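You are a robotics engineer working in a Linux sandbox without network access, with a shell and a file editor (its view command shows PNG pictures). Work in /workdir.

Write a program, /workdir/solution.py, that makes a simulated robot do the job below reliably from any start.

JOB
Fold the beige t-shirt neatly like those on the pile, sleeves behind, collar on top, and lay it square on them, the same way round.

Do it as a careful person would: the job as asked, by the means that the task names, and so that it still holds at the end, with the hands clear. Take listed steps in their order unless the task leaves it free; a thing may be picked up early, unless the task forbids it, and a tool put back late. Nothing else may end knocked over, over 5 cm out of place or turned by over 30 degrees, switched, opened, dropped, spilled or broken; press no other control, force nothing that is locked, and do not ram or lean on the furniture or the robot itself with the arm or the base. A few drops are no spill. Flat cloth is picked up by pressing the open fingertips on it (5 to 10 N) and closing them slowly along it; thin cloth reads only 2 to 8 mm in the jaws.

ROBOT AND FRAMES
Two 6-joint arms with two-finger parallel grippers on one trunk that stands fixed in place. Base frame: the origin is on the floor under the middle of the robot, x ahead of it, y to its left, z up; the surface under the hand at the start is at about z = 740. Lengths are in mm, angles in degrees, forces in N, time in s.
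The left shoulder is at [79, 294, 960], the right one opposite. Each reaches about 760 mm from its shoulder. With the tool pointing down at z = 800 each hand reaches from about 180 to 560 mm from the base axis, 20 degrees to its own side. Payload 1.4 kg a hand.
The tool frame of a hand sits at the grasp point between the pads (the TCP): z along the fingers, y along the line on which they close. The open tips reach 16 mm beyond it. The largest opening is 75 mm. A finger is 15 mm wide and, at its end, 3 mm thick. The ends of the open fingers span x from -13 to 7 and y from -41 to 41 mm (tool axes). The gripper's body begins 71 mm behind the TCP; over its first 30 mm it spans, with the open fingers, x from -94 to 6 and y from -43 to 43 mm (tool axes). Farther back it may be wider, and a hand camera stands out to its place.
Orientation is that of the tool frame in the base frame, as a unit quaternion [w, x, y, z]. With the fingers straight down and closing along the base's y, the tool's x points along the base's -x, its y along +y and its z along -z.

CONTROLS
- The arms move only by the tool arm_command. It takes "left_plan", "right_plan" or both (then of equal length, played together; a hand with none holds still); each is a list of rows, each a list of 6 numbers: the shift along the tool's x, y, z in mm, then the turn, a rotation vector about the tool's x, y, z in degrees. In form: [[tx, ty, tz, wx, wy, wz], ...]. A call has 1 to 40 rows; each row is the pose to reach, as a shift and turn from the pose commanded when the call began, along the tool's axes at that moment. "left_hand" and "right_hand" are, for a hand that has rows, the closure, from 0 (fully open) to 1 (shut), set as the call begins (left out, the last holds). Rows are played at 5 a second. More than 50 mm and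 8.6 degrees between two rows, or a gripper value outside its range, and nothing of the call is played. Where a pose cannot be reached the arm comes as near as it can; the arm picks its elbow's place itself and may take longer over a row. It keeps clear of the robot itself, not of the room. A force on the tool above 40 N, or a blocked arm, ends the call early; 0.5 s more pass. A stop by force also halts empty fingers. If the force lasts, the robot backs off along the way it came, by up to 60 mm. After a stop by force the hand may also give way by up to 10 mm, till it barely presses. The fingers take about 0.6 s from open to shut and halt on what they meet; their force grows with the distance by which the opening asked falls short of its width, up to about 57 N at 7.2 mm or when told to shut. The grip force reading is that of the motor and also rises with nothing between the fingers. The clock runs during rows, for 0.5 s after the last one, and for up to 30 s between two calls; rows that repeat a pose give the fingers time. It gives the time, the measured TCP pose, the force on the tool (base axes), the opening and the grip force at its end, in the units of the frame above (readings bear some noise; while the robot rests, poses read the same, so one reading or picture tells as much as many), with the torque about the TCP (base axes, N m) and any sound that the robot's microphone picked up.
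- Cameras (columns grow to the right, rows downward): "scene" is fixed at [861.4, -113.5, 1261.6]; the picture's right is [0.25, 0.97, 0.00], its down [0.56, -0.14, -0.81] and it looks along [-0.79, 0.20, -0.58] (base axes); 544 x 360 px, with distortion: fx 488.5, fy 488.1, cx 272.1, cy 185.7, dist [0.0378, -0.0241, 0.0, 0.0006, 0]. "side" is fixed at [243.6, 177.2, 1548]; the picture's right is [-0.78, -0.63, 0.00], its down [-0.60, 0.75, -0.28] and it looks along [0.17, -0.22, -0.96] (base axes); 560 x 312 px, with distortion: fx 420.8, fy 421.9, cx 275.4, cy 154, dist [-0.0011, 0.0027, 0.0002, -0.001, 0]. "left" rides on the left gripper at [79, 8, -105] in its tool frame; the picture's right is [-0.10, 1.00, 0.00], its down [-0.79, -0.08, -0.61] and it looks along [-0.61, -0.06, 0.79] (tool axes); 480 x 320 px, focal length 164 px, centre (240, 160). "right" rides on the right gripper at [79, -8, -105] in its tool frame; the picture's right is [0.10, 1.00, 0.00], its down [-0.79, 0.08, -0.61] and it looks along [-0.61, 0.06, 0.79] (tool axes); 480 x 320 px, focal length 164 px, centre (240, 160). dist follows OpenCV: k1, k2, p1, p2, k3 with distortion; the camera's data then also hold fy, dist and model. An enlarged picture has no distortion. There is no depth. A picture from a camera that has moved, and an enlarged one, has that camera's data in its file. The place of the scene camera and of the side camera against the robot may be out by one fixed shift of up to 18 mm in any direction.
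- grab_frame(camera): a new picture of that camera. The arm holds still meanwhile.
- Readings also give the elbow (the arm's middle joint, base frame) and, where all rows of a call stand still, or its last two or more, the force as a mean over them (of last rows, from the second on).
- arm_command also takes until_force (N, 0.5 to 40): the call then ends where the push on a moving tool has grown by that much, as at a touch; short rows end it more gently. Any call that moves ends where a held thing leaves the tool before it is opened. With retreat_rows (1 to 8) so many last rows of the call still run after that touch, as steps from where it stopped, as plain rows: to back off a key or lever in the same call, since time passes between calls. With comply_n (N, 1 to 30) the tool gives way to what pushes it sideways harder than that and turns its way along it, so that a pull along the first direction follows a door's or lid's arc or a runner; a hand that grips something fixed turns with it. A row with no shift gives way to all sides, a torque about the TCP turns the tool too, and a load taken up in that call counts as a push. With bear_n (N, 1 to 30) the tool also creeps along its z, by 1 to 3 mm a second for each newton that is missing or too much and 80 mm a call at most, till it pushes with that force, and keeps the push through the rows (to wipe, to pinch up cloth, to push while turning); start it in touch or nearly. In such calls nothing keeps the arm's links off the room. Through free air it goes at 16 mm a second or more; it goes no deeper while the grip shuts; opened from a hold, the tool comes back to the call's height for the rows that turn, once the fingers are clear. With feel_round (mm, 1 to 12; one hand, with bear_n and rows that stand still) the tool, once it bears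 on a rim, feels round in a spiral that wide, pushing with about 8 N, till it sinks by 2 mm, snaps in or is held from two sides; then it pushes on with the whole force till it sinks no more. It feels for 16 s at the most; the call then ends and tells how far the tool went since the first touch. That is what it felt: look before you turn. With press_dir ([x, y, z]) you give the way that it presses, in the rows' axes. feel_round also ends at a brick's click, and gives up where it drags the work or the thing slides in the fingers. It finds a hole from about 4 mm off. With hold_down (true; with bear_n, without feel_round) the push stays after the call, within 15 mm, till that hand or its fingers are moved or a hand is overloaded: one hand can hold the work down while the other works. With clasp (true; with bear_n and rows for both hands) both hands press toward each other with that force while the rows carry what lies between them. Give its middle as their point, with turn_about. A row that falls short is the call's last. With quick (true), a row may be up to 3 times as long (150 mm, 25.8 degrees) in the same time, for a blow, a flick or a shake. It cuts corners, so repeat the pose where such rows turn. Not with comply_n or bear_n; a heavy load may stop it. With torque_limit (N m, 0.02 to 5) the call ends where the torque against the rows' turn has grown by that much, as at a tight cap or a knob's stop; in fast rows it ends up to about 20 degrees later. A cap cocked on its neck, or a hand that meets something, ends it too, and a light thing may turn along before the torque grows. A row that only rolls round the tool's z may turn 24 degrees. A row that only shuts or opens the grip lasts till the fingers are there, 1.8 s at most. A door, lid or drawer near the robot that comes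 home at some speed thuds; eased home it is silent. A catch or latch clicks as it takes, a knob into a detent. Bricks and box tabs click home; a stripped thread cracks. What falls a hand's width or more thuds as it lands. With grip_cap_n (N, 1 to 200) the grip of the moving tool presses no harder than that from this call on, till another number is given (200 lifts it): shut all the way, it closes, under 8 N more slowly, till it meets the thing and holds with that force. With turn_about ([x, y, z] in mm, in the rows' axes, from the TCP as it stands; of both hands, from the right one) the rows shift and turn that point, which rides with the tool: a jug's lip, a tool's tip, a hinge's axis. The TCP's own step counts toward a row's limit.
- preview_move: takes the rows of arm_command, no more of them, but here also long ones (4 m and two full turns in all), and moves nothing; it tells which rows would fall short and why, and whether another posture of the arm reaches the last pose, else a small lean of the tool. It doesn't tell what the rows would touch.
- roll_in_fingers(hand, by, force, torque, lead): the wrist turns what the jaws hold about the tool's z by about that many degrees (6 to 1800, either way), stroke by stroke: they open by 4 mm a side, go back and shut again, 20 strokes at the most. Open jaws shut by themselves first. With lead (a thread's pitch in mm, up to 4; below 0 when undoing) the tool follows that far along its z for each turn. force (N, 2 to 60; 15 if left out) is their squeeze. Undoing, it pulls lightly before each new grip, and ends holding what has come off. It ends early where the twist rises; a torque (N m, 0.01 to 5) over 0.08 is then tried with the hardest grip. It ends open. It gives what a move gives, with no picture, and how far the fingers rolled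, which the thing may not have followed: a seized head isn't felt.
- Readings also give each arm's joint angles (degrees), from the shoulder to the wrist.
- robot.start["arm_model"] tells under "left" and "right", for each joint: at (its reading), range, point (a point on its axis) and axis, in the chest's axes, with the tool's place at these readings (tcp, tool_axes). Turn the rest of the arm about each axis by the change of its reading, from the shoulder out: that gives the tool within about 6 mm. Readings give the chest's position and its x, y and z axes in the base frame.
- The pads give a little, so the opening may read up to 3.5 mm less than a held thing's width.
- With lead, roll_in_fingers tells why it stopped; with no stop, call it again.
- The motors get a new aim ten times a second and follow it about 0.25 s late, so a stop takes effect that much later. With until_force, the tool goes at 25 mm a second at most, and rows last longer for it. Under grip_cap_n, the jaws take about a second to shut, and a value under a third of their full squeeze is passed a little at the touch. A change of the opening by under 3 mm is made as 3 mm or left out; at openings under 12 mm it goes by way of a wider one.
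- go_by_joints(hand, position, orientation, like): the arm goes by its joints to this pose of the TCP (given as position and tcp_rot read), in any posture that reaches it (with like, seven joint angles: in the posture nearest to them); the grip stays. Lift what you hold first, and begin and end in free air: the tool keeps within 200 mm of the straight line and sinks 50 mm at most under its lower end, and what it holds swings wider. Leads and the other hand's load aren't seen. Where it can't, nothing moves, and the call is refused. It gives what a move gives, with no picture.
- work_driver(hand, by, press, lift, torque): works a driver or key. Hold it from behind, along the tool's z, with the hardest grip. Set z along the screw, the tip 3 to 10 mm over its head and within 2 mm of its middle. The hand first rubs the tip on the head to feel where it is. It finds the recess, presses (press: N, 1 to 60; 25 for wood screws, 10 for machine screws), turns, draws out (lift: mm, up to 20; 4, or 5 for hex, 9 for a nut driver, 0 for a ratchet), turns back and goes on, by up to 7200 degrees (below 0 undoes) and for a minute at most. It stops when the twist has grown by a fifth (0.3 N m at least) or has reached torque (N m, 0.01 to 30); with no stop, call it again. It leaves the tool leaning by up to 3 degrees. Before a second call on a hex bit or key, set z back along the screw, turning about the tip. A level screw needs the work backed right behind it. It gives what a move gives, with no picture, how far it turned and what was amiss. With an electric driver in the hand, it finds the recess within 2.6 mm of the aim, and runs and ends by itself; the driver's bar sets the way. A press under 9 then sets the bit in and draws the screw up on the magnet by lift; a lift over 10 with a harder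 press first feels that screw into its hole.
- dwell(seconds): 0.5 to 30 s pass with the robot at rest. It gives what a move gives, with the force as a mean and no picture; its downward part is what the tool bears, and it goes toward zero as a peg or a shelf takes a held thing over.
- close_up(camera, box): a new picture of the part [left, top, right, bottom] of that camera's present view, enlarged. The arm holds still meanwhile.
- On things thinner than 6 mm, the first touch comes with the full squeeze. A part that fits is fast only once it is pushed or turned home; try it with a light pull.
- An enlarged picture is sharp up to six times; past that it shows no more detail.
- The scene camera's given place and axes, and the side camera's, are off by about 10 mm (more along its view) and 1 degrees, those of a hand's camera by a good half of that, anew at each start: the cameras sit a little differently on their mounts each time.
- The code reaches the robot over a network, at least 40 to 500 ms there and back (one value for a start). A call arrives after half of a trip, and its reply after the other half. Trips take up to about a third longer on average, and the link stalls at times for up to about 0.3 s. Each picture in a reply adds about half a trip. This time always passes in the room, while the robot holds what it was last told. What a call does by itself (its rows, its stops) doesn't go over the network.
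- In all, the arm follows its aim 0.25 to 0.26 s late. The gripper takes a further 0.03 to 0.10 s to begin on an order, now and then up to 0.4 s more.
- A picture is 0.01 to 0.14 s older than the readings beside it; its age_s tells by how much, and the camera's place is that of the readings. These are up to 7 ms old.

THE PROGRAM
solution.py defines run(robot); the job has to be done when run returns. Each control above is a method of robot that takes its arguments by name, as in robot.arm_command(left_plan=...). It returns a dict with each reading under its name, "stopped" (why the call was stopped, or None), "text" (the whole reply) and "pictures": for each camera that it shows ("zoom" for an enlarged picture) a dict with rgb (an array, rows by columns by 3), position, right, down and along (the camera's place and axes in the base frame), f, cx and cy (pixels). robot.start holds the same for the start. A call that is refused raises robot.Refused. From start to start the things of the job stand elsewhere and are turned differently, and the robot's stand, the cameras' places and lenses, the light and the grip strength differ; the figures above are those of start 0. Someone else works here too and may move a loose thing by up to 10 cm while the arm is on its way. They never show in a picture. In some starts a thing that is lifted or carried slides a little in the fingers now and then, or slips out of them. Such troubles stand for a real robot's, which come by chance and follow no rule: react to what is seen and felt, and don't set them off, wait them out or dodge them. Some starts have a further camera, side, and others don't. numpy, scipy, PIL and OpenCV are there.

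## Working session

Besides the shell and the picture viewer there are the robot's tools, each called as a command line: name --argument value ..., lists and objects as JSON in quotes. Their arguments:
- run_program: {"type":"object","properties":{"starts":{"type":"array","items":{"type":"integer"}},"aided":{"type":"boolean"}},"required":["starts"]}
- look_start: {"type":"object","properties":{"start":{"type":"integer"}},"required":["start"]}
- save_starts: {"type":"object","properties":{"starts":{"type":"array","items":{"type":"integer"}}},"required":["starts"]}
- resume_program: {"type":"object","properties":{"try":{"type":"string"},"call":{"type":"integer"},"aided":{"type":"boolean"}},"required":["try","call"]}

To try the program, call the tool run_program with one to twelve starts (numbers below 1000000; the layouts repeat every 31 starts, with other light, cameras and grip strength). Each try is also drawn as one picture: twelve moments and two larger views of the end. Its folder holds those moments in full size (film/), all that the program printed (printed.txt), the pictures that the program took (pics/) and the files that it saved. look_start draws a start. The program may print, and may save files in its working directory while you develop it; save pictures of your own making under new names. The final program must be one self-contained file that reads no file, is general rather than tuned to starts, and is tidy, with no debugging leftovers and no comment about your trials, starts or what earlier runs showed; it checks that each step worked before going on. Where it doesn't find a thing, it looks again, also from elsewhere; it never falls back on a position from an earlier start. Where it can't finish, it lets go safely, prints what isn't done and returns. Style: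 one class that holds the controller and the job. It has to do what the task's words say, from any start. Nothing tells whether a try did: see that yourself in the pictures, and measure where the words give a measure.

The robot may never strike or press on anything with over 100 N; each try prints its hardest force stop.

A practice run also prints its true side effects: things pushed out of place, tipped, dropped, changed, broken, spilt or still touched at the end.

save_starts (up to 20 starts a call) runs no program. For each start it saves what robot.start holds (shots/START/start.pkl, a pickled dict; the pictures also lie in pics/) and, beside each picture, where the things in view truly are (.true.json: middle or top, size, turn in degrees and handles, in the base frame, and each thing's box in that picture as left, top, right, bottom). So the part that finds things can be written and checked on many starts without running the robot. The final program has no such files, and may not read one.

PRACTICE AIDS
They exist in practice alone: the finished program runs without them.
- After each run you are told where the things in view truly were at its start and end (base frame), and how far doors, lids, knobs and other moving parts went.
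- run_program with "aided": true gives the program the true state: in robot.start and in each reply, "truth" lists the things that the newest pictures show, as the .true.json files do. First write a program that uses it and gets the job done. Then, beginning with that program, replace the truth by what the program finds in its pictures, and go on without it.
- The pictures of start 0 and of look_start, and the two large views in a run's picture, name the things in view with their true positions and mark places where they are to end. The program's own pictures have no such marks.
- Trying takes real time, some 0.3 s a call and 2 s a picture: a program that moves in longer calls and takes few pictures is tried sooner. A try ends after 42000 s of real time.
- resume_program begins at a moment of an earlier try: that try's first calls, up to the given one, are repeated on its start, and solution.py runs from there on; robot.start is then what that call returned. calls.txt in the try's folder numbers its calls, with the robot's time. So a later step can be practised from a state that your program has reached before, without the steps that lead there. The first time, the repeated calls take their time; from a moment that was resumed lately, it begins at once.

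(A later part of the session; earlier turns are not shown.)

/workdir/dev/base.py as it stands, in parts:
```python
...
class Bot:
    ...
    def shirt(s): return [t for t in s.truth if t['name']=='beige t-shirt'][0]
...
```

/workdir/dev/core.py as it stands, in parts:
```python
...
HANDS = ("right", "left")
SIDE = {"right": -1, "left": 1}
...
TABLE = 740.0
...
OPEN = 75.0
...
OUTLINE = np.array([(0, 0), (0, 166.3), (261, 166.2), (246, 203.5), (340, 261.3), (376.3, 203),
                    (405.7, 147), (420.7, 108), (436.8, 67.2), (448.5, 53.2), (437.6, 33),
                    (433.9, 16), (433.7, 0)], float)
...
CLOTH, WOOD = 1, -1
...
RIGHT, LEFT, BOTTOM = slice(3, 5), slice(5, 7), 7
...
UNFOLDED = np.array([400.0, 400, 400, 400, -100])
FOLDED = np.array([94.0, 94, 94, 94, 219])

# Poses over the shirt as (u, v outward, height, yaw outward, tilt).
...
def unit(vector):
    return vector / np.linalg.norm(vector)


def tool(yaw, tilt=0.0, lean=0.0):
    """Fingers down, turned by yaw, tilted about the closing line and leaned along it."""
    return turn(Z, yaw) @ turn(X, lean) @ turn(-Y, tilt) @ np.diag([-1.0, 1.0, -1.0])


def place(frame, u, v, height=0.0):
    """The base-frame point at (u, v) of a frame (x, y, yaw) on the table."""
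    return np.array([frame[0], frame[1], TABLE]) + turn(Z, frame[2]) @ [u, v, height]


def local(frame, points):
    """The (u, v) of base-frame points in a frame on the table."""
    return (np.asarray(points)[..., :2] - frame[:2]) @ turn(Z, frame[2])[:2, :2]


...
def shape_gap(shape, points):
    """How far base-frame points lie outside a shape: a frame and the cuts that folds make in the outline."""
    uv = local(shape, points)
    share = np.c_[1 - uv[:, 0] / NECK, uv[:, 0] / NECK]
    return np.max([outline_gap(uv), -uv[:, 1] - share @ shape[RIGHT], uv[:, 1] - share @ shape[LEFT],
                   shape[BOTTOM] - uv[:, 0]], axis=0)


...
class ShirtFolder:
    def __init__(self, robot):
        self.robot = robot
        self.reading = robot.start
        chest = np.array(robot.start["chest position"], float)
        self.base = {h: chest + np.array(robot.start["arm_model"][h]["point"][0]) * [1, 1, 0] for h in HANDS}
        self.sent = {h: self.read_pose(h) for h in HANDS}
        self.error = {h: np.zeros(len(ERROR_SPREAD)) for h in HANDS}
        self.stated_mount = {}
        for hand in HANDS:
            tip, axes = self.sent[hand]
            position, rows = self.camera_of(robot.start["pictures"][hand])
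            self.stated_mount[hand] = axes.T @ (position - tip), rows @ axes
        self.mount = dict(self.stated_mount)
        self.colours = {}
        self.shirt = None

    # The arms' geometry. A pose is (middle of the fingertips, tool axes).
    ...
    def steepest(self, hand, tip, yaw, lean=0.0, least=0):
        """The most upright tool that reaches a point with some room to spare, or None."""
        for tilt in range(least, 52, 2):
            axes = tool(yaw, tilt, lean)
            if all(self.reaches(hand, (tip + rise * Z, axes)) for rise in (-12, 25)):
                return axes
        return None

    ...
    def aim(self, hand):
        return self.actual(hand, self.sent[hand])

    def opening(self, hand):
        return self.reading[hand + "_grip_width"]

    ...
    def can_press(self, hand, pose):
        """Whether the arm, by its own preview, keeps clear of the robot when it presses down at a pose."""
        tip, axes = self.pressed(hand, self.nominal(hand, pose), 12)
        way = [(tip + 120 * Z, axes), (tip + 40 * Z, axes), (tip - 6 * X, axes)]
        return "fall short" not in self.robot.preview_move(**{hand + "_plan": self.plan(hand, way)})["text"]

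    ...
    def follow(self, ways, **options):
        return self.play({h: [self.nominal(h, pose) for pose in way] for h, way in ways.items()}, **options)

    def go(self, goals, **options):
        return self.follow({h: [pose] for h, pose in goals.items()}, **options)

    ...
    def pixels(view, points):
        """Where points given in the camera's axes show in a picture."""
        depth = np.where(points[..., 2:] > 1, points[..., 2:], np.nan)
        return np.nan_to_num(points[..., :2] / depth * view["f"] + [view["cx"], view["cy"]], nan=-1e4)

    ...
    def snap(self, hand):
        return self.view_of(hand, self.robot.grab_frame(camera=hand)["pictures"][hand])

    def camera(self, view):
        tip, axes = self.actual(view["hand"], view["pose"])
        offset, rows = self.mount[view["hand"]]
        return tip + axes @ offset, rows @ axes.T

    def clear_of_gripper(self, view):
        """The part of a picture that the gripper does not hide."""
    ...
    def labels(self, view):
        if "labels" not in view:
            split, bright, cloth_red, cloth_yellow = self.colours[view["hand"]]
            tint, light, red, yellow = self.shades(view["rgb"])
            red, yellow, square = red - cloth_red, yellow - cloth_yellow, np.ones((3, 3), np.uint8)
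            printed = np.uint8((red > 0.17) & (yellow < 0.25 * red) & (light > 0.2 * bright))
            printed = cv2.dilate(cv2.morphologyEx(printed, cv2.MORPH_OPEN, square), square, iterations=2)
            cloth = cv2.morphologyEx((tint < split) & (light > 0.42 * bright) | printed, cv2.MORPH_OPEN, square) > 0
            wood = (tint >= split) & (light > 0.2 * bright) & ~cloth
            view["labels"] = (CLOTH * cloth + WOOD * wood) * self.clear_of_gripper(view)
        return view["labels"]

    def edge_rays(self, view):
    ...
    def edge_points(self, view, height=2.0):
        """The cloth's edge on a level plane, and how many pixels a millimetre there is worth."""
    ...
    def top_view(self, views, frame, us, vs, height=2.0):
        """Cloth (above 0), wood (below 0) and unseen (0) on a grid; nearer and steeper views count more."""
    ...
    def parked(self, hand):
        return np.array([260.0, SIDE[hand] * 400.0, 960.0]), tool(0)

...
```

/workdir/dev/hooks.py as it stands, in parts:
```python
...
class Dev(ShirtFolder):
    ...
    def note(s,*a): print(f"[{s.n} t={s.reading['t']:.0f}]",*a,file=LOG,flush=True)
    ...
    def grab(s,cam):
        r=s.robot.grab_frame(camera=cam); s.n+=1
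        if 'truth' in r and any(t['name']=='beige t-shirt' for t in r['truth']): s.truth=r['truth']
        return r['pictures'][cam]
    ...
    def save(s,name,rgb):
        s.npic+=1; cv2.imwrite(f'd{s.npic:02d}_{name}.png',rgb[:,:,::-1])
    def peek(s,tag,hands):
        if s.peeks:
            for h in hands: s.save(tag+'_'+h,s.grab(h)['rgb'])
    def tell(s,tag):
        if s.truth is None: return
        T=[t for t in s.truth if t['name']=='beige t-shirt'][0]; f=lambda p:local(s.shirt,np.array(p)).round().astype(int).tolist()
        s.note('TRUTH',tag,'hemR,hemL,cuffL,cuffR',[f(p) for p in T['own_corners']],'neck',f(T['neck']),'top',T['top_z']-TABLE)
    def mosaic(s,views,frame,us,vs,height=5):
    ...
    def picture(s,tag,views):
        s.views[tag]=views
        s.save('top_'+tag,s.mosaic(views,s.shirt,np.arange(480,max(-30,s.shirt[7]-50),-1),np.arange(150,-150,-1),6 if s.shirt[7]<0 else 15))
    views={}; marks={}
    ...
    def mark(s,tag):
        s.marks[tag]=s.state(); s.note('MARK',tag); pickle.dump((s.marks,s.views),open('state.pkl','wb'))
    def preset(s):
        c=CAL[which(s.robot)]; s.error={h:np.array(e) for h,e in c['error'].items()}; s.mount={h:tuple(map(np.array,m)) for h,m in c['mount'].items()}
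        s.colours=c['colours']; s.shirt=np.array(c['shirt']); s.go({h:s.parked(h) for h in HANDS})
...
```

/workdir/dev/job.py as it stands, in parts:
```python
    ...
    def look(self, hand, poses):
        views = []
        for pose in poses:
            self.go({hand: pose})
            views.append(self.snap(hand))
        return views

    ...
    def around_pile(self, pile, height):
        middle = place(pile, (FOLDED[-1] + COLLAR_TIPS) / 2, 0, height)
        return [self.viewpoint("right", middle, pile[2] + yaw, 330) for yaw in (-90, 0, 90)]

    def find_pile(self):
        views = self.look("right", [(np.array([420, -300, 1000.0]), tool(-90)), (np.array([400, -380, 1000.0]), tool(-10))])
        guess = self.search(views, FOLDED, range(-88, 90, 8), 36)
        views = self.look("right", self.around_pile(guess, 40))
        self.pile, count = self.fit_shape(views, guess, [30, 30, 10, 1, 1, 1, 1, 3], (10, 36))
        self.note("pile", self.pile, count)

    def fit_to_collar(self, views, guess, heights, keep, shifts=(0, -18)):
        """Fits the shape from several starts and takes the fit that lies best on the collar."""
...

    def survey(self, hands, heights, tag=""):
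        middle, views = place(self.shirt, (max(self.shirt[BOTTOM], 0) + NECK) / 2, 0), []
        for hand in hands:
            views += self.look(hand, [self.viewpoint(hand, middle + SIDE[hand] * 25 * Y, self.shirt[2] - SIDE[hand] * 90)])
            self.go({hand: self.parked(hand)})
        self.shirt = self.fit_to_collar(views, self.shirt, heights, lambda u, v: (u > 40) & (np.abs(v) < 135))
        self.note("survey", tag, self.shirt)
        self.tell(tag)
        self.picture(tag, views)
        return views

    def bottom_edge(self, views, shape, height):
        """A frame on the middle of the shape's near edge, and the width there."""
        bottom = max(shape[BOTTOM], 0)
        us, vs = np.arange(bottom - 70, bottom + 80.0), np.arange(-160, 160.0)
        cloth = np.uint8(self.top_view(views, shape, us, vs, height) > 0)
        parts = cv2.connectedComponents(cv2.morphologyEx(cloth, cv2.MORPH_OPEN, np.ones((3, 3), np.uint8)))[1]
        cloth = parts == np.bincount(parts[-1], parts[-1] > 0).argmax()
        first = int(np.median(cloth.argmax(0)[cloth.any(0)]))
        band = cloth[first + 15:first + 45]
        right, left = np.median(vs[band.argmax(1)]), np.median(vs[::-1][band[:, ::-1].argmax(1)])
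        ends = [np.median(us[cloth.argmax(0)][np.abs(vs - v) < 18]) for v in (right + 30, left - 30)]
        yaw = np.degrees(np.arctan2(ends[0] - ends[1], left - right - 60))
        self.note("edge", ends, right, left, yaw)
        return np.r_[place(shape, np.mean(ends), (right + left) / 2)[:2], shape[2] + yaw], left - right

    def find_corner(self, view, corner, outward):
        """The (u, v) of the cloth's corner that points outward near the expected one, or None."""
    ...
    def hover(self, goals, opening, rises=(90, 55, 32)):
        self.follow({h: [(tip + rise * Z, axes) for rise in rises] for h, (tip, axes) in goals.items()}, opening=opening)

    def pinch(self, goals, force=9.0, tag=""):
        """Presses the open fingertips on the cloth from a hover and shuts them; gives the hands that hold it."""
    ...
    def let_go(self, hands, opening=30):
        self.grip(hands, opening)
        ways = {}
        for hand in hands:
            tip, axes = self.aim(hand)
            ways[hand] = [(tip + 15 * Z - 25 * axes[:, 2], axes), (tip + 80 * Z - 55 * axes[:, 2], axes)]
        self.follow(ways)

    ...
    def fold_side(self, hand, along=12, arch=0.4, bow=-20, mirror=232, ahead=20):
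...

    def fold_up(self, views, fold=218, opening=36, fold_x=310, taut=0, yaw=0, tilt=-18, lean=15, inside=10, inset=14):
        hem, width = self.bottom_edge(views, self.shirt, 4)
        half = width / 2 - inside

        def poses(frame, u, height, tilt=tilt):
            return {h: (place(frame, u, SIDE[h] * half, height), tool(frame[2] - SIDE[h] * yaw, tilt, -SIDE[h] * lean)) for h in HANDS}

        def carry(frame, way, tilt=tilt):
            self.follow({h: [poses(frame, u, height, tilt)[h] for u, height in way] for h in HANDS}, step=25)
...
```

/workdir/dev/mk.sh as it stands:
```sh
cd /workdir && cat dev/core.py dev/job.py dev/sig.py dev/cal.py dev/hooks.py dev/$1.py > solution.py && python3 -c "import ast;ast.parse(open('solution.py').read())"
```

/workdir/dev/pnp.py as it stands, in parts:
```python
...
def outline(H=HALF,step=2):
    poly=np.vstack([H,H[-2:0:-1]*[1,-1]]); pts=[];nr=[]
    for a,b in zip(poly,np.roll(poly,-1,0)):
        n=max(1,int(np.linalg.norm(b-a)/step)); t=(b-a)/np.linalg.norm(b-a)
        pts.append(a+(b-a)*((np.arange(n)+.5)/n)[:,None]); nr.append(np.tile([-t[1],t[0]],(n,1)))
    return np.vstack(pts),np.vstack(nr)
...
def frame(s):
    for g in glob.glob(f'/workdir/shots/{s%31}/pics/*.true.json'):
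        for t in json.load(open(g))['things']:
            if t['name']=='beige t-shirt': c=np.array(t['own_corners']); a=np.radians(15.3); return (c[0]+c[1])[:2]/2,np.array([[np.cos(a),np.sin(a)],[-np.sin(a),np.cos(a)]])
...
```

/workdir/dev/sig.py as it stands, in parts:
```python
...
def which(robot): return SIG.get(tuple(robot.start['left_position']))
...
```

```bash
cd /workdir; cp dev/job.py dev/job_v3.py; python3 - <<'EOF'
s=open('dev/job.py').read()
i=s.index('    def fold_up(')
s=s[:i]+'''    def fold_up(self, views, fold=218, back=10, lift=275, apart=400, taut=0):
        hem, width = self.bottom_edge(views, self.shirt, 4)
        half, grips = width / 2 - 14, {"left": (-78, -15), "right": (90, 15)}

        def pose(hand, frame, u, height):
            return place(frame, u, SIDE[hand] * half, height), tool(frame[2] + grips[hand][0], grips[hand][1])

        def carry(frame, way, step=25):
            self.follow({h: [pose(h, frame, u, height) for u, height in way] for h in HANDS}, step=step)
        carry(hem, [(60, 150)], 44)
        insets = {h: next((i for i in range(9, 70, 5) if self.can_press(h, pose(h, hem, i, 4))), 70) for h in HANDS}
        self.note("hem inset", insets, hem, width)
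        self.hover({h: pose(h, hem, insets[h], 0) for h in HANDS}, 36)
        self.pinch({h: pose(h, hem, insets[h], 3) for h in HANDS}, tag="hem")
        start, aside = local(self.shirt, hem)
        held = start + max(insets.values()) + 6
        radius = fold - held - 8
        middle = local(self.shirt, place(self.pile, MIDDLE, apart))
        middle[0] = np.clip(middle[0], 145, MIDDLE)
        yaw = self.shirt[2] + np.clip(self.pile[2] - self.shirt[2], -14, 8)
        line = np.r_[place(np.r_[place(self.shirt, *middle)[:2], yaw], -MIDDLE, aside)[:2], yaw]
        while any(pose(h, line, fold - back, 0)[0][0] < 195 or np.linalg.norm((pose(h, line, fold - back, 0)[0] - self.base[h])[:2]) < 225 for h in HANDS):
            back -= 5
            lift += 4
        self.note("line", middle, yaw, back, lift)
        carry(hem, [(15, 50)])
        carry(line, [(fold - back, lift), (fold - 10, radius + 10)])
        self.note("lifted", {h: self.opening(h) for h in HANDS}, radius)
        views = [self.snap(h) for h in HANDS]
        self.save("liftview", np.hstack([v["rgb"] for v in views]))
        guess = np.r_[place(line, 10, -aside)[:2], (yaw + self.shirt[2]) / 2, self.shirt[3:]]
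        self.shirt = self.fit_to_collar(views, guess, (3, 10), lambda u, v: u > 300, (-36, -18, 0, 18, 36))
        self.note("dragged", local(guess, place(self.shirt, MIDDLE, 0)) - [MIDDLE, 0], self.shirt[2:], "wanted", yaw)
        self.tell("lifted")
        line = np.r_[place(self.shirt, 0, aside)[:2], self.shirt[2]]
        carry(line, [(fold + (radius + taut * a / 80) * np.sin(np.radians(a)), radius * np.cos(np.radians(a))) for a in (0, 20, 40, 60)]
              + [(fold + radius + taut - 4, 28)])
        self.note("laid", {h: (local(self.shirt, self.pose(h)[0]), round(self.pose(h)[0][2] - TABLE), self.opening(h)) for h in HANDS})
        self.grip(HANDS, 30)
        carry(line, [(fold + radius + taut + 25, 38), (fold + radius + taut + 30, 110)])
        self.go({h: (self.aim(h)[0] + 60 * Z + 100 * SIDE[h] * Y, self.aim(h)[1]) for h in HANDS})
        self.go({"left": self.parked("left")}, opening=OPEN)
        self.grip(["right"], OPEN, hold=0)
        self.shirt[BOTTOM] = fold
        return self.survey(HANDS, (4, 14), tag="half")

    def draw_onto_pile(self, high=150, end=-45, along=12):
        hand = "right"
        edge = unit(OUTLINE[3] - OUTLINE[4])
        offset = (along * edge + 9 * np.array([-edge[1], edge[0]])) * [1, -1]
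        cuff = place(self.shirt, 332, -246)
        axes = self.steepest(hand, cuff, self.shirt[2] - 25)
        self.go({hand: (cuff + 100 * Z, axes)}, opening=OPEN)
        view = self.snap(hand)
        self.save("cuffview", view["rgb"])
        u, v = self.find_corner(view, OUTLINE[4] * [1, -1], np.array([0.23, -0.97])) + offset
        cuff = place(self.shirt, u, v)
        self.note("cuff at", local(self.pile, cuff), "body at", local(self.pile, place(self.shirt, MIDDLE, 0)), self.shirt[2] - self.pile[2])
        grip = cuff, self.steepest(hand, cuff, self.shirt[2] - 25)
        self.hover({hand: grip}, 36, (70, 32))
        self.pinch({hand: grip}, tag="cuff")
        turned = self.shirt[2] - self.pile[2]
        goal_u = u + 0.4 * 160 * np.sin(np.radians(turned))
        axes = tool(self.pile[2] - 25, 0, 0)
        u0, v0 = local(self.pile, cuff)
        way = [(u0, v0 - 8, 0.45 * high + 20), (u0, (v0 + 70) / 2, 0.85 * high), (goal_u, 60, high),
               (goal_u, 10, 0.8 * high + 11), (goal_u, end + 20, 0.4 * high + 33), (goal_u, end, PILE_TOP + 14)]
        self.follow({hand: [(place(self.pile, *way[k]), axes) for k in range(3)]}, step=25)
        self.peek("apex", ["scene", "side"])
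        self.follow({hand: [(place(self.pile, *way[k]), axes) for k in range(3, 6)]}, step=25)
        self.note("drawn", local(self.pile, self.pose(hand)[0]), self.opening(hand))
        self.let_go([hand])
        self.grip([hand], OPEN, hold=0)
        self.shirt[:3] = np.r_[place(self.pile, 0, 168)[:2], self.pile[2]]
        views = self.survey(HANDS, (4, 16), tag="drawn")
        self.note("body at", local(self.pile, place(self.shirt, MIDDLE, 0)), self.shirt[2] - self.pile[2])
        return views

    def turn_over(self, views, apex=175, opening=60, depth=42, lean=10, lean2=55, end=-84):
        hand = "right"
        us, vs = np.arange(MIDDLE - 20, MIDDLE + 20.0), np.arange(30, 170.0)
        edge = vs[0] + np.median((self.top_view(views, self.shirt, us, vs, 8) < 0).argmax(1))
        self.note("left edge", edge, local(self.pile, place(self.shirt, MIDDLE, edge)))
        slant = np.radians(lean)
        grip = (place(self.shirt, MIDDLE, edge - depth + opening / 2 * np.cos(slant), opening / 2 * np.sin(slant) + 2),
                tool(self.shirt[2], 0, -lean))
        self.hover({hand: grip}, opening, (120, 70, 45))
        self.pinch({hand: grip}, tag="side")
        start, goal = self.pose(hand)[0], place(self.pile, MIDDLE, end, PILE_TOP + 26)
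        way = []
        for angle in np.linspace(0, np.pi, 11)[1:]:
            share = (1 - np.cos(angle)) / 2
            way.append((start + (goal - start) * share + (apex - 38) * np.sin(angle) * Z,
                        tool(self.shirt[2] + (self.pile[2] - self.shirt[2]) * share, 0, -lean + (lean + lean2) * share ** 2)))
        self.follow({hand: way[:5]}, step=25)
        self.peek("flip", ["scene", "side"])
        self.follow({hand: way[5:]}, step=25)
        self.note("put", local(self.pile, self.pose(hand)[0]), self.pose(hand)[0][2] - TABLE, self.opening(hand), self.pose(hand)[1][:, 2])
        self.grip([hand], 30)
        self.follow({hand: [(place(self.pile, MIDDLE, end - out, PILE_TOP + height), way[-1][1]) for out, height in ((40, 34), (60, 90))]}, step=25)
        self.go({hand: (self.aim(hand)[0] + 60 * Z, tool(self.pile[2]))}, opening=OPEN)
        self.finish()

    def finish(self):
        pile, self.pile = self.pile, None
        views = self.look("right", self.around_pile(pile, 60)[:2])
        self.shirt = self.pile = pile
        self.tell("final")
        self.views["final"] = views
        self.save("final", self.mosaic(views[:1], self.pile, np.arange(500, 170, -1), np.arange(150, -150, -1), 66))
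        self.save("final2", cv2.resize(views[1]["rgb"][:180, 120:360], None, fx=1.25, fy=1.25, interpolation=cv2.INTER_CUBIC))
        self.go({"right": self.parked("right")})
'''
s=s.replace("np.arange(-160, 160.0)","np.arange(-220, 160.0)")
open('dev/job.py','w').write(s)
c=open('dev/core.py').read()
c=c.replace("FOLDED = np.array([94.0, 94, 94, 94, 219])","FOLDED = np.array([94.0, 94, 94, 94, 219])\nMIDDLE, PILE_TOP = 333.0, 42.0")
c=c.replace("        self.shirt = None\n","        self.shirt = self.pile = None\n")
c=c.replace('''            view["labels"] = (CLOTH * cloth + WOOD * wood) * self.clear_of_gripper(view)
        return view["labels"]
''','''            view["labels"] = (CLOTH * cloth + WOOD * wood) * self.clear_of_gripper(view) * self.clear_of_pile(view)
        return view["labels"]

    def clear_of_pile(self, view):
        """The part of a picture that the pile, once it is found, does not take up."""
        clear = np.ones(view["rgb"].shape[:2], np.uint8)
        if self.pile is not None:
            position, rows = self.camera(view)
            box = np.array([place(self.pile, u, v, height) for u in np.linspace(212, 456, 6)
                            for v in np.linspace(-104, 104, 6) for height in (0, PILE_TOP + 4)])
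            box = (box - position) @ rows.T
            box = box[box[:, 2] > 20]
            if len(box) > 2:
                cv2.fillConvexPoly(clear, cv2.convexHull(np.int32(self.pixels(view, box))), 0)
        return clear
''')
open('dev/core.py','w').write(c)
h=open('dev/hooks.py').read()
h=h.replace("np.arange(150,-150,-1),6 if s.shirt[7]<0 else 15))","np.arange(130,-290,-1),6 if s.shirt[7]<0 else 12))")
h=h.replace("            for h in hands: s.save(tag+'_'+h,s.grab(h)['rgb'])","            for h in hands:\n                if h in s.robot.start['pictures']: s.save(tag+'_'+h,s.grab(h)['rgb'])")
open('dev/hooks.py','w').write(h)
EOF
cat > dev/e16.py <<'EOF'
def run(robot):
    b=Dev(robot); b.preset(); b.find_pile(); b.go({'right':b.parked('right')}); b.mark('start')
    i=[0,1,3,5,6,9,15,16,22,23,25,27].index(which(robot))
    up=[dict(back=10,lift=275),dict(back=55,lift=235)][i%2]; high=[90,150,210][i%3]; apex=[130,175,215][(i+i//3)%3]; pin=[dict(opening=60,depth=42),dict(opening=44,depth=28)][(i//2)%2]
    b.note('VARIANT',up,high,apex,pin)
    try:
        v=b.fold_side('left',ahead=17); b.mark('left')
        v=b.fold_up(v,**up); b.mark('half')
        v=b.draw_onto_pile(high); b.mark('drawn')
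        b.turn_over(v,apex,**pin); b.mark('end')
    except Exception as e:
        import traceback; b.note(traceback.format_exc())
EOF
sh dev/mk.sh e16; python3 dev/fake.py 22 | cut -c1-220; python3 dev/fake.py 25 | grep -v "^\[" | head
```

```text
[11 t=16] pile [ 124.  -509.5    3.1   93.5   92.5   93.5   92.4  229.9] 327
[12 t=19] MARK start
[12 t=19] VARIANT {'back': 10, 'lift': 275} 210 175 {'opening': 60, 'depth': 42}
[14 t=21] corner [-8.2 -1.5] 1
[16 t=23] pressed cuff {'left': (array([-14. ,   4.9, -19.5]), [-0.2, 0.4, 0.6])}
[17 t=24] shut {'left': (array([-14. ,   4.9, -19.5]), 2, [-0.2, 0.4, 0.6])}
[17 t=24] drawn in [0. 0. 0.] 25.937077616156557
[18 t=28] swung [343.3 -13.8] 17 2
[27 t=44] collar [27, 38, 37, 23, 36, 40]
[27 t=44] survey left [ 184.6  -89.9   16.1  400.   400.    92.1   89.1 -100. ]
[27 t=44] MARK left
[27 t=44] edge [26.0, 29.0] -207.0 137.0 -0.6052145972448119
[28 t=47] hem inset {'right': 9, 'left': 9} [ 220.7 -115.9   15.5] 344.0
[30 t=50] pressed hem {'right': (array([-10.5,  -1.8,  -4.9]), [0.3, -0.1, 0.9]), 'left': (array([  1.2,  -3. , -13.7]), [-0.2, 0.4, 0.6])}
[31 t=51] shut {'right': (array([-10.5,  -1.8,  -4.9]), 2, [0.3, -0.1, 0.9]), 'left': (array([  1.2,  -3. , -13.7]), 2, [-0.2, 0.4, 0.6])}
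[31 t=51] line [240.  -71.6] 3.0751846293399403 10 275
[33 t=55] lifted {'right': 2, 'left': 2} 167.5
[35 t=55] collar [3, 0, 0, 0, 0, 0, 0, 0, 0, 15, 12, 21, 14, 36, 22]
[35 t=55] dragged [80.2 48. ] [  14.7  400.   400.    92.1   93.5 -100. ] wanted 3.0751846293399403
[36 t=60] laid {'right': (array([ 381.5, -193. ]), 28, 2), 'left': (array([381.5, 123. ]), 28, 2)}
[47 t=76] collar [51, 41, 17, 36, 40, 13]
[47 t=76] survey half [187.  -88.1  14.9 400.  400.  104.9 116.5 218. ]
[47 t=76] MARK half
[49 t=79] corner [ 26.2 -25.6] 1
[49 t=79] cuff at [494.5 224.1] body at [411.5 485.6] 11.808071588636768
[51 t=81] pressed cuff {'right': (array([-28.6,  -1.7, -34.4]), [0.3, -0.1, 0.9])}
[52 t=82] shut {'right': (array([-28.6,  -1.7, -34.4]), 2, [0.3, -0.1, 0.9])}
[56 t=89] drawn [373.8 -45. ] 2
[65 t=104] collar [1, 6, 5, 2, 3, 3]
[65 t=104] survey drawn [ 118.5 -339.2    3.8  400.   400.   103.8  113.5  185. ]
[65 t=104] body at [336.6 174.6] 0.7067974712038829
[65 t=104] MARK drawn
[65 t=104] left edge 30.0 [336.2 204.5]
[67 t=108] pressed side {'right': (array([-10.4,   2.8, -17.3]), [0.3, -0.1, 0.9])}
[68 t=109] shut {'right': (array([-10.4,   2.8, -17.3]), 2, [0.3, -0.1, 0.9])}
[72 t=115] put [333. -84.] 67.99767887428891 2 [ 0.4  0.4 -0.8]
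[80 t=126] MARK end
```

```bash
cd /workdir; python3 - <<'EOF'
s=open('dev/job.py').read()
s=s.replace('''    def survey(self''','''    def locate(self, views, guess, keep, span=100):
        """Moves and turns a shape to where most of the cloth's edge lies on the kept part of its outline."""
        cell, corner = 4.0, np.array([-200.0, -500.0])
        us, vs = np.arange(corner[0], 650, cell), np.arange(corner[1], 500, cell)
        grid = np.dstack(np.meshgrid(us, vs, indexing="ij")).reshape(-1, 2)
        gap = shape_gap(np.r_[0, 0, 0, guess[3:]], grid)
        worth = (np.exp(-(gap / 6) ** 2) - 0.3 * (gap < -15)) * keep(*grid.T) * (1 + (grid[:, 0] > 400))
        worth, rim = np.float32(worth.reshape(len(us), len(vs))), int(span / cell)
        points = np.concatenate([self.edge_points(view, 5)[0] for view in views])
        best = -np.inf, guess
        for yaw in guess[2] + np.arange(-18, 19, 3):
            frame = np.r_[place(np.r_[place(guess, MIDDLE, 0)[:2], yaw], -MIDDLE, 0)[:2], yaw]
            seen = np.histogram2d(*local(frame, points).T, bins=[np.r_[us, us[-1] + cell] - cell / 2, np.r_[vs, vs[-1] + cell] - cell / 2])[0]
            score = cv2.matchTemplate(np.pad(np.float32(seen > 0), rim), worth, cv2.TM_CCORR)
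            if score.max() > best[0]:
                shift = (np.array(np.unravel_index(score.argmax(), score.shape)) - rim) * cell
                best = score.max(), np.r_[place(frame, *shift)[:2], yaw, guess[3:]]
        self.note("located", best[0], local(guess, place(best[1], MIDDLE, 0)) - [MIDDLE, 0], best[1][2] - guess[2])
        return best[1]

    def survey(self''')
s=s.replace('''        self.shirt = self.fit_to_collar(views, self.shirt, heights, lambda u, v: (u > 40) & (np.abs(v) < 135))
''','''        self.shirt = self.locate(views, self.shirt, lambda u, v: (u > 200) & (v > least))
        self.shirt = self.fit_to_collar(views, self.shirt, heights, lambda u, v: (u > 40) & (v < 135) & (v > least), (0,))
''').replace('def survey(self, hands, heights, tag=""):','def survey(self, hands, heights, tag="", least=-300):')
s=s.replace('''        self.shirt = self.fit_to_collar(views, guess, (3, 10), lambda u, v: u > 300, (-36, -18, 0, 18, 36))
''','''        self.views["lift"] = views
        self.shirt = self.fit_to_collar(views, self.locate(views, guess, lambda u, v: u > 290), (3, 10), lambda u, v: u > 290, (0,))
''').replace('tag="drawn")','tag="drawn", least=-70)')
open('dev/job.py','w').write(s)
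EOF
sh dev/mk.sh e16; time python3 dev/fake.py 22 | grep -E "located|Trace|Error|UNRE|end"
```

```text
[27 t=44] located 137.28322 [-24.  48.] 0.0
[35 t=55] located 168.83725 [90.4 42.7] 9.000000000000002
[47 t=76] located 136.61842 [-7.8  4.4] -3.0
[65 t=105] located 43.204296 [-15.  25.] 15.0
[80 t=126] MARK end
real	0m2.407s
user	0m3.503s
sys	0m0.243s
```

run_program --starts '[0,1,3,5,6,9,15,16,22,23,25,27]' --aided true

```text
start 0: the program ran to its end; ended at 145 s after 94 calls; force stops 0; side effects: none; picture: runs/019_start0/film.png
truly, at the start (base frame, mm): beige t-shirt middle [494.0, 53.0, 742.0], its own corners (two of the hem, then the upper outer ends) [[315.0, -168.0, 742.0], [227.0, 153.0, 742.0], [538.0, 327.0, 743.0], [671.0, -160.0, 743.0]], the middle of its top edge [690.0, 107.0, 742.0], 100% lying open; side handle middle [444.0, 470.0, 762.0], turned -75.0 degrees; water pan middle [230.0, 458.0, 772.0], turned -75.0 degrees; lid knob middle [343.0, 499.0, 757.0], turned -75.0 degrees; handle rest middle [438.0, 494.0, 750.0], turned -75.0 degrees; side handle middle [431.0, 518.0, 762.0], turned -75.0 degrees; folded beige t-shirt middle [522.0, -326.0, 771.0], turned -80.0 degrees; folded beige t-shirt middle [523.0, -318.0, 750.0], turned -83.0 degrees
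truly, at the end (base frame, mm): beige t-shirt middle [485.0, -310.0, 797.0], its own corners (two of the hem, then the upper outer ends) [[402.0, -294.0, 782.0], [359.0, -276.0, 757.0], [554.0, -300.0, 787.0], [529.0, -348.0, 788.0]], the middle of its top edge [626.0, -337.0, 783.0], 31% lying open; water pan middle [230.0, 458.0, 772.0], turned -75.0 degrees; lid knob middle [343.0, 499.0, 757.0], turned -75.0 degrees; fire door middle [148.0, 594.0, 784.0], turned -75.0 degrees; handle rest middle [438.0, 494.0, 750.0], turned -75.0 degrees; folded beige t-shirt middle [523.0, -326.0, 771.0], turned -80.0 degrees; folded beige t-shirt middle [523.0, -318.0, 750.0], turned -83.0 degrees; parts stand middle [123.0, 678.0, 763.0], turned -75.0 degrees

start 1: the program ran to its end; ended at 102 s after 63 calls; force stops 0; side effects: none; picture: runs/019_start1/film.png
truly, at the start (base frame, mm): beige t-shirt middle [494.0, 124.0, 742.0], its own corners (two of the hem, then the upper outer ends) [[315.0, -98.0, 742.0], [227.0, 224.0, 742.0], [538.0, 398.0, 743.0], [671.0, -89.0, 743.0]], the middle of its top edge [690.0, 178.0, 742.0], 100% lying open; folded beige t-shirt middle [508.0, -275.0, 771.0], turned -81.0 degrees; folded beige t-shirt middle [509.0, -267.0, 750.0], turned -84.0 degrees; water pan middle [230.0, 529.0, 772.0], turned -75.0 degrees; side handle middle [444.0, 541.0, 762.0], turned -75.0 degrees; lid knob middle [343.0, 570.0, 757.0], turned -75.0 degrees; handle rest middle [438.0, 565.0, 750.0], turned -75.0 degrees; side handle middle [431.0, 589.0, 762.0], turned -75.0 degrees
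truly, at the end (base frame, mm): beige t-shirt middle [460.0, 99.0, 745.0], its own corners (two of the hem, then the upper outer ends) [[276.0, -89.0, 743.0], [249.0, 87.0, 747.0], [568.0, 128.0, 756.0], [634.0, -75.0, 742.0]], the middle of its top edge [638.0, 192.0, 742.0], 74% lying open; water pan middle [230.0, 529.0, 772.0], turned -75.0 degrees; folded beige t-shirt middle [508.0, -275.0, 771.0], turned -81.0 degrees; folded beige t-shirt middle [509.0, -267.0, 750.0], turned -84.0 degrees; lid knob middle [343.0, 570.0, 757.0], turned -75.0 degrees; side handle middle [431.0, 589.0, 762.0], turned -75.0 degrees; fire door middle [148.0, 664.0, 784.0], turned -75.0 degrees; handle rest middle [438.0, 565.0, 750.0], turned -75.0 degrees; smoker lid middle [349.0, 717.0, 775.0], turned -75.0 degrees

start 3: the program ran to its end; ended at 154 s after 106 calls; force stops 0; side effects: none; picture: runs/019_start3/film.png
truly, at the start (base frame, mm): beige t-shirt middle [459.0, 89.0, 742.0], its own corners (two of the hem, then the upper outer ends) [[279.0, -133.0, 742.0], [191.0, 188.0, 742.0], [503.0, 363.0, 743.0], [636.0, -124.0, 743.0]], the middle of its top edge [654.0, 142.0, 742.0], 100% lying open; side handle middle [409.0, 505.0, 762.0], turned -75.0 degrees; lid knob middle [307.0, 535.0, 757.0], turned -75.0 degrees; water pan middle [194.0, 493.0, 772.0], turned -75.0 degrees; handle rest middle [402.0, 530.0, 750.0], turned -75.0 degrees; side handle middle [396.0, 554.0, 762.0], turned -75.0 degrees; folded beige t-shirt middle [482.0, -295.0, 771.0], turned -81.0 degrees; folded beige t-shirt middle [482.0, -288.0, 750.0], turned -83.0 degrees
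truly, at the end (base frame, mm): beige t-shirt middle [422.0, -278.0, 792.0], its own corners (two of the hem, then the upper outer ends) [[321.0, -276.0, 750.0], [318.0, -161.0, 742.0], [489.0, -358.0, 782.0], [479.0, -353.0, 787.0]], the middle of its top edge [518.0, -341.0, 783.0], 27% lying open; water pan middle [194.0, 493.0, 772.0], turned -75.0 degrees; lid knob middle [307.0, 535.0, 757.0], turned -75.0 degrees; side handle middle [409.0, 505.0, 762.0], turned -75.0 degrees; handle rest middle [402.0, 530.0, 750.0], turned -75.0 degrees; folded beige t-shirt middle [482.0, -295.0, 771.0], turned -81.0 degrees; smoker lid middle [314.0, 682.0, 775.0], turned -75.0 degrees; folded beige t-shirt middle [482.0, -288.0, 750.0], turned -83.0 degrees

start 5: the program ran to its end; ended at 141 s after 94 calls; force stops 0; side effects: none; picture: runs/019_start5/film.png
truly, at the start (base frame, mm): beige t-shirt middle [459.0, -53.0, 742.0], its own corners (two of the hem, then the upper outer ends) [[279.0, -274.0, 742.0], [191.0, 47.0, 742.0], [503.0, 221.0, 743.0], [636.0, -266.0, 743.0]], the middle of its top edge [654.0, 1.0, 742.0], 100% lying open; water pan middle [194.0, 352.0, 772.0], turned -75.0 degrees; side handle middle [409.0, 364.0, 762.0], turned -75.0 degrees; lid knob middle [307.0, 393.0, 757.0], turned -75.0 degrees; handle rest middle [402.0, 388.0, 750.0], turned -75.0 degrees; side handle middle [396.0, 412.0, 762.0], turned -75.0 degrees; folded beige t-shirt middle [478.0, -476.0, 771.0], turned -73.0 degrees; folded beige t-shirt middle [478.0, -466.0, 750.0], turned -76.0 degrees
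truly, at the end (base frame, mm): beige t-shirt middle [461.0, -397.0, 779.0], its own corners (two of the hem, then the upper outer ends) [[523.0, -428.0, 796.0], [492.0, -561.0, 783.0], [444.0, -344.0, 745.0], [505.0, -510.0, 783.0]], the middle of its top edge [537.0, -271.0, 742.0], 31% lying open; lid knob middle [307.0, 393.0, 757.0], turned -75.0 degrees; water pan middle [194.0, 352.0, 772.0], turned -75.0 degrees; smoker lid middle [314.0, 540.0, 775.0], turned -75.0 degrees; side handle middle [396.0, 412.0, 762.0], turned -75.0 degrees; side handle middle [409.0, 364.0, 762.0], turned -75.0 degrees; handle rest middle [402.0, 388.0, 750.0], turned -75.0 degrees; folded beige t-shirt middle [478.0, -476.0, 771.0], turned -73.0 degrees; folded beige t-shirt middle [478.0, -466.0, 750.0], turned -76.0 degrees; parts stand middle [88.0, 572.0, 763.0], turned -75.0 degrees; leaflet middle [606.0, 605.0, 873.0], turned -75.0 degrees

start 6: the program ran to its end; ended at 185 s after 100 calls; force stops 0; side effects: none; picture: runs/019_start6/film.png
truly, at the start (base frame, mm): beige t-shirt middle [459.0, 160.0, 742.0], its own corners (two of the hem, then the upper outer ends) [[279.0, -62.0, 742.0], [191.0, 259.0, 742.0], [503.0, 433.0, 743.0], [636.0, -54.0, 743.0]], the middle of its top edge [654.0, 213.0, 742.0], 100% lying open; folded beige t-shirt middle [487.0, -283.0, 771.0], turned -88.0 degrees; folded beige t-shirt middle [489.0, -277.0, 750.0], turned -90.0 degrees; water pan middle [194.0, 564.0, 772.0], turned -75.0 degrees; side handle middle [409.0, 576.0, 762.0], turned -75.0 degrees; lid knob middle [307.0, 605.0, 757.0], turned -75.0 degrees; handle rest middle [402.0, 600.0, 750.0], turned -75.0 degrees; side handle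 middle [396.0, 624.0, 762.0], turned -75.0 degrees
truly, at the end (base frame, mm): beige t-shirt middle [469.0, -235.0, 785.0], its own corners (two of the hem, then the upper outer ends) [[506.0, -195.0, 787.0], [454.0, -429.0, 742.0], [458.0, -164.0, 746.0], [501.0, -328.0, 783.0]], the middle of its top edge [539.0, -95.0, 742.0], 29% lying open; water pan middle [194.0, 564.0, 772.0], turned -75.0 degrees; lid knob middle [307.0, 605.0, 757.0], turned -75.0 degrees; handle rest middle [402.0, 600.0, 750.0], turned -75.0 degrees; folded beige t-shirt middle [487.0, -283.0, 771.0], turned -88.0 degrees; folded beige t-shirt middle [489.0, -277.0, 750.0], turned -90.0 degrees; fire door middle [112.0, 700.0, 784.0], turned -75.0 degrees; smoker lid middle [314.0, 752.0, 775.0], turned -75.0 degrees

start 9: the program ran to its end; ended at 166 s after 94 calls; force stops 0; side effects: none; picture: runs/019_start9/film.png
truly, at the start (base frame, mm): beige t-shirt middle [459.0, 18.0, 742.0], its own corners (two of the hem, then the upper outer ends) [[279.0, -204.0, 742.0], [191.0, 118.0, 742.0], [503.0, 292.0, 743.0], [636.0, -195.0, 743.0]], the middle of its top edge [654.0, 72.0, 742.0], 100% lying open; side handle middle [409.0, 435.0, 762.0], turned -75.0 degrees; lid knob middle [307.0, 464.0, 757.0], turned -75.0 degrees; water pan middle [194.0, 423.0, 772.0], turned -75.0 degrees; handle rest middle [402.0, 459.0, 750.0], turned -75.0 degrees; side handle middle [396.0, 483.0, 762.0], turned -75.0 degrees; folded beige t-shirt middle [471.0, -390.0, 771.0], turned -86.0 degrees; folded beige t-shirt middle [473.0, -384.0, 750.0], turned -89.0 degrees; smoker lid middle [314.0, 611.0, 775.0], turned -75.0 degrees
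truly, at the end (base frame, mm): beige t-shirt middle [452.0, -356.0, 789.0], its own corners (two of the hem, then the upper outer ends) [[333.0, -173.0, 742.0], [436.0, -228.0, 769.0], [504.0, -374.0, 790.0], [464.0, -443.0, 788.0]], the middle of its top edge [575.0, -409.0, 783.0], 34% lying open; water pan middle [194.0, 423.0, 772.0], turned -75.0 degrees; side handle middle [409.0, 435.0, 762.0], turned -75.0 degrees; handle rest middle [402.0, 459.0, 750.0], turned -75.0 degrees; folded beige t-shirt middle [471.0, -390.0, 771.0], turned -86.0 degrees; folded beige t-shirt middle [473.0, -384.0, 750.0], turned -89.0 degrees; parts stand middle [88.0, 642.0, 763.0], turned -75.0 degrees; leaflet middle [606.0, 675.0, 873.0], turned -75.0 degrees

start 15: the program ran to its end; ended at 138 s after 94 calls; force stops 0; side effects: none; picture: runs/019_start15/film.png
truly, at the start (base frame, mm): beige t-shirt middle [459.0, 18.0, 742.0], its own corners (two of the hem, then the upper outer ends) [[279.0, -204.0, 742.0], [191.0, 118.0, 742.0], [503.0, 292.0, 743.0], [636.0, -195.0, 743.0]], the middle of its top edge [654.0, 72.0, 742.0], 100% lying open; folded beige t-shirt middle [519.0, -383.0, 771.0], turned -62.0 degrees; folded beige t-shirt middle [521.0, -376.0, 750.0], turned -65.0 degrees; water pan middle [194.0, 423.0, 772.0], turned -75.0 degrees; side handle middle [409.0, 435.0, 762.0], turned -75.0 degrees; lid knob middle [307.0, 464.0, 757.0], turned -75.0 degrees; handle rest middle [402.0, 459.0, 750.0], turned -75.0 degrees; side handle middle [396.0, 483.0, 762.0], turned -75.0 degrees
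truly, at the end (base frame, mm): beige t-shirt middle [464.0, -388.0, 786.0], its own corners (two of the hem, then the upper outer ends) [[263.0, -385.0, 680.0], [360.0, -277.0, 755.0], [549.0, -443.0, 782.0], [554.0, -418.0, 783.0]], the middle of its top edge [589.0, -410.0, 783.0], 35% lying open; lid knob middle [307.0, 464.0, 757.0], turned -75.0 degrees; water pan middle [194.0, 423.0, 772.0], turned -75.0 degrees; side handle middle [409.0, 435.0, 762.0], turned -75.0 degrees; handle rest middle [402.0, 459.0, 750.0], turned -75.0 degrees; smoker lid middle [314.0, 611.0, 775.0], turned -75.0 degrees; fire door middle [112.0, 558.0, 784.0], turned -75.0 degrees; folded beige t-shirt middle [519.0, -383.0, 771.0], turned -62.0 degrees; folded beige t-shirt middle [521.0, -376.0, 750.0], turned -65.0 degrees; parts stand middle [88.0, 642.0, 763.0], turned -75.0 degrees; leaflet middle [606.0, 675.0, 873.0], turned -75.0 degrees

start 16: the program ran to its end; ended at 140 s after 106 calls; force stops 0; side effects: none; picture: runs/019_start16/film.png
truly, at the start (base frame, mm): beige t-shirt middle [530.0, 89.0, 742.0], its own corners (two of the hem, then the upper outer ends) [[350.0, -133.0, 742.0], [262.0, 188.0, 742.0], [574.0, 363.0, 743.0], [707.0, -124.0, 743.0]], the middle of its top edge [725.0, 142.0, 742.0], 100% lying open; folded beige t-shirt middle [551.0, -345.0, 771.0], turned -85.0 degrees; water pan middle [265.0, 493.0, 772.0], turned -75.0 degrees; folded beige t-shirt middle [552.0, -338.0, 750.0], turned -87.0 degrees; lid knob middle [378.0, 535.0, 757.0], turned -75.0 degrees; side handle middle [480.0, 505.0, 762.0], turned -75.0 degrees
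truly, at the end (base frame, mm): beige t-shirt middle [470.0, -321.0, 773.0], its own corners (two of the hem, then the upper outer ends) [[351.0, -324.0, 620.0], [326.0, -225.0, 753.0], [551.0, -301.0, 790.0], [551.0, -382.0, 788.0]], the middle of its top edge [638.0, -330.0, 783.0], 37% lying open; water pan middle [265.0, 493.0, 772.0], turned -75.0 degrees; fire door middle [183.0, 629.0, 784.0], turned -75.0 degrees; side handle middle [480.0, 505.0, 762.0], turned -75.0 degrees; side handle middle [466.0, 554.0, 762.0], turned -75.0 degrees; handle rest middle [473.0, 530.0, 750.0], turned -75.0 degrees; smoker lid middle [385.0, 682.0, 775.0], turned -75.0 degrees; folded beige t-shirt middle [551.0, -345.0, 771.0], turned -85.0 degrees; folded beige t-shirt middle [552.0, -338.0, 750.0], turned -87.0 degrees; parts stand middle [158.0, 713.0, 763.0], turned -75.0 degrees

start 22: the program ran to its end; ended at 144 s after 94 calls; force stops 0; side effects: none; picture: runs/019_start22/film.png
truly, at the start (base frame, mm): beige t-shirt middle [459.0, -53.0, 742.0], its own corners (two of the hem, then the upper outer ends) [[279.0, -274.0, 742.0], [191.0, 47.0, 742.0], [503.0, 221.0, 743.0], [636.0, -266.0, 743.0]], the middle of its top edge [654.0, 1.0, 742.0], 100% lying open; water pan middle [194.0, 352.0, 772.0], turned -75.0 degrees; lid knob middle [307.0, 393.0, 757.0], turned -75.0 degrees; side handle middle [409.0, 364.0, 762.0], turned -75.0 degrees; folded beige t-shirt middle [473.0, -506.0, 771.0], turned -92.0 degrees; folded beige t-shirt middle [475.0, -501.0, 750.0], turned -94.0 degrees; handle rest middle [402.0, 388.0, 750.0], turned -75.0 degrees; side handle middle [396.0, 412.0, 762.0], turned -75.0 degrees
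truly, at the end (base frame, mm): beige t-shirt middle [445.0, -464.0, 788.0], its own corners (two of the hem, then the upper outer ends) [[252.0, -375.0, 732.0], [431.0, -330.0, 746.0], [520.0, -495.0, 786.0], [497.0, -559.0, 783.0]], the middle of its top edge [559.0, -537.0, 783.0], 34% lying open; lid knob middle [307.0, 393.0, 757.0], turned -75.0 degrees; smoker lid middle [314.0, 540.0, 775.0], turned -75.0 degrees; water pan middle [194.0, 352.0, 772.0], turned -75.0 degrees; side handle middle [396.0, 412.0, 762.0], turned -75.0 degrees; side handle middle [409.0, 364.0, 762.0], turned -75.0 degrees; handle rest middle [402.0, 388.0, 750.0], turned -75.0 degrees; folded beige t-shirt middle [473.0, -506.0, 771.0], turned -92.0 degrees; folded beige t-shirt middle [475.0, -501.0, 750.0], turned -94.0 degrees; leaflet middle [606.0, 605.0, 873.0], turned -75.0 degrees

start 23: the program ran to its end; ended at 179 s after 94 calls; force stops 0; side effects: none; picture: runs/019_start23/film.png
truly, at the start (base frame, mm): beige t-shirt middle [459.0, -53.0, 742.0], its own corners (two of the hem, then the upper outer ends) [[279.0, -274.0, 742.0], [191.0, 47.0, 742.0], [503.0, 221.0, 743.0], [636.0, -266.0, 743.0]], the middle of its top edge [654.0, 1.0, 742.0], 100% lying open; water pan middle [194.0, 352.0, 772.0], turned -75.0 degrees; side handle middle [409.0, 364.0, 762.0], turned -75.0 degrees; lid knob middle [307.0, 393.0, 757.0], turned -75.0 degrees; folded beige t-shirt middle [551.0, -476.0, 771.0], turned -100.0 degrees; folded beige t-shirt middle [554.0, -472.0, 750.0], turned -102.0 degrees; handle rest middle [402.0, 388.0, 750.0], turned -75.0 degrees; side handle middle [396.0, 412.0, 762.0], turned -75.0 degrees
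truly, at the end (base frame, mm): beige t-shirt middle [541.0, -484.0, 799.0], its own corners (two of the hem, then the upper outer ends) [[628.0, -432.0, 787.0], [549.0, -610.0, 750.0], [571.0, -440.0, 805.0], [582.0, -523.0, 783.0]], the middle of its top edge [648.0, -501.0, 783.0], 27% lying open; lid knob middle [307.0, 393.0, 757.0], turned -75.0 degrees; water pan middle [194.0, 352.0, 772.0], turned -75.0 degrees; smoker lid middle [314.0, 540.0, 775.0], turned -75.0 degrees; fire door middle [112.0, 488.0, 784.0], turned -75.0 degrees; side handle middle [396.0, 412.0, 762.0], turned -75.0 degrees; side handle middle [409.0, 364.0, 762.0], turned -75.0 degrees; handle rest middle [402.0, 388.0, 750.0], turned -75.0 degrees; parts stand middle [88.0, 572.0, 763.0], turned -75.0 degrees; folded beige t-shirt middle [559.0, -497.0, 771.0], turned -94.0 degrees; folded beige t-shirt middle [554.0, -473.0, 750.0], turned -102.0 degrees; leaflet middle [606.0, 605.0, 873.0], turned -75.0 degrees

start 25: the program ran to its end; ended at 152 s after 94 calls; force stops 0; side effects: none; picture: runs/019_start25/film.png
truly, at the start (base frame, mm): beige t-shirt middle [530.0, 89.0, 742.0], its own corners (two of the hem, then the upper outer ends) [[350.0, -133.0, 742.0], [262.0, 188.0, 742.0], [574.0, 363.0, 743.0], [707.0, -124.0, 743.0]], the middle of its top edge [725.0, 142.0, 742.0], 100% lying open; water pan middle [265.0, 493.0, 772.0], turned -75.0 degrees; lid knob middle [378.0, 535.0, 757.0], turned -75.0 degrees; side handle middle [480.0, 505.0, 762.0], turned -75.0 degrees; handle rest middle [473.0, 530.0, 750.0], turned -75.0 degrees; side handle middle [466.0, 554.0, 762.0], turned -75.0 degrees; folded beige t-shirt middle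 [551.0, -290.0, 771.0], turned -70.0 degrees; folded beige t-shirt middle [550.0, -280.0, 750.0], turned -73.0 degrees
truly, at the end (base frame, mm): beige t-shirt middle [522.0, -228.0, 782.0], its own corners (two of the hem, then the upper outer ends) [[546.0, -258.0, 793.0], [560.0, -390.0, 767.0], [486.0, -177.0, 745.0], [565.0, -329.0, 783.0]], the middle of its top edge [571.0, -88.0, 741.0], 29% lying open; water pan middle [265.0, 493.0, 772.0], turned -75.0 degrees; lid knob middle [378.0, 535.0, 757.0], turned -75.0 degrees; fire door middle [183.0, 629.0, 784.0], turned -75.0 degrees; side handle middle [480.0, 505.0, 762.0], turned -75.0 degrees; side handle middle [466.0, 554.0, 762.0], turned -75.0 degrees; handle rest middle [473.0, 530.0, 750.0], turned -75.0 degrees; smoker lid middle [385.0, 682.0, 775.0], turned -75.0 degrees; folded beige t-shirt middle [551.0, -290.0, 771.0], turned -70.0 degrees; folded beige t-shirt middle [550.0, -280.0, 750.0], turned -73.0 degrees; parts stand middle [158.0, 713.0, 763.0], turned -75.0 degrees

start 27: the program ran to its end; ended at 151 s after 94 calls; force stops 0; side effects: none; picture: runs/019_start27/film.png
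truly, at the start (base frame, mm): beige t-shirt middle [494.0, 53.0, 742.0], its own corners (two of the hem, then the upper outer ends) [[315.0, -168.0, 742.0], [227.0, 153.0, 742.0], [538.0, 327.0, 743.0], [671.0, -160.0, 743.0]], the middle of its top edge [690.0, 107.0, 742.0], 100% lying open; side handle middle [444.0, 470.0, 762.0], turned -75.0 degrees; water pan middle [230.0, 458.0, 772.0], turned -75.0 degrees; lid knob middle [343.0, 499.0, 757.0], turned -75.0 degrees; handle rest middle [438.0, 494.0, 750.0], turned -75.0 degrees; side handle middle [431.0, 518.0, 762.0], turned -75.0 degrees; folded beige t-shirt middle [576.0, -368.0, 771.0], turned -87.0 degrees; folded beige t-shirt middle [578.0, -362.0, 750.0], turned -90.0 degrees
truly, at the end (base frame, mm): beige t-shirt middle [546.0, -336.0, 790.0], its own corners (two of the hem, then the upper outer ends) [[457.0, -238.0, 742.0], [556.0, -202.0, 752.0], [555.0, -419.0, 782.0], [582.0, -429.0, 790.0]], the middle of its top edge [666.0, -389.0, 783.0], 32% lying open; water pan middle [230.0, 458.0, 772.0], turned -75.0 degrees; fire door middle [148.0, 594.0, 784.0], turned -75.0 degrees; folded beige t-shirt middle [576.0, -368.0, 771.0], turned -87.0 degrees; folded beige t-shirt middle [578.0, -362.0, 750.0], turned -90.0 degrees; parts stand middle [123.0, 678.0, 763.0], turned -75.0 degrees
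```

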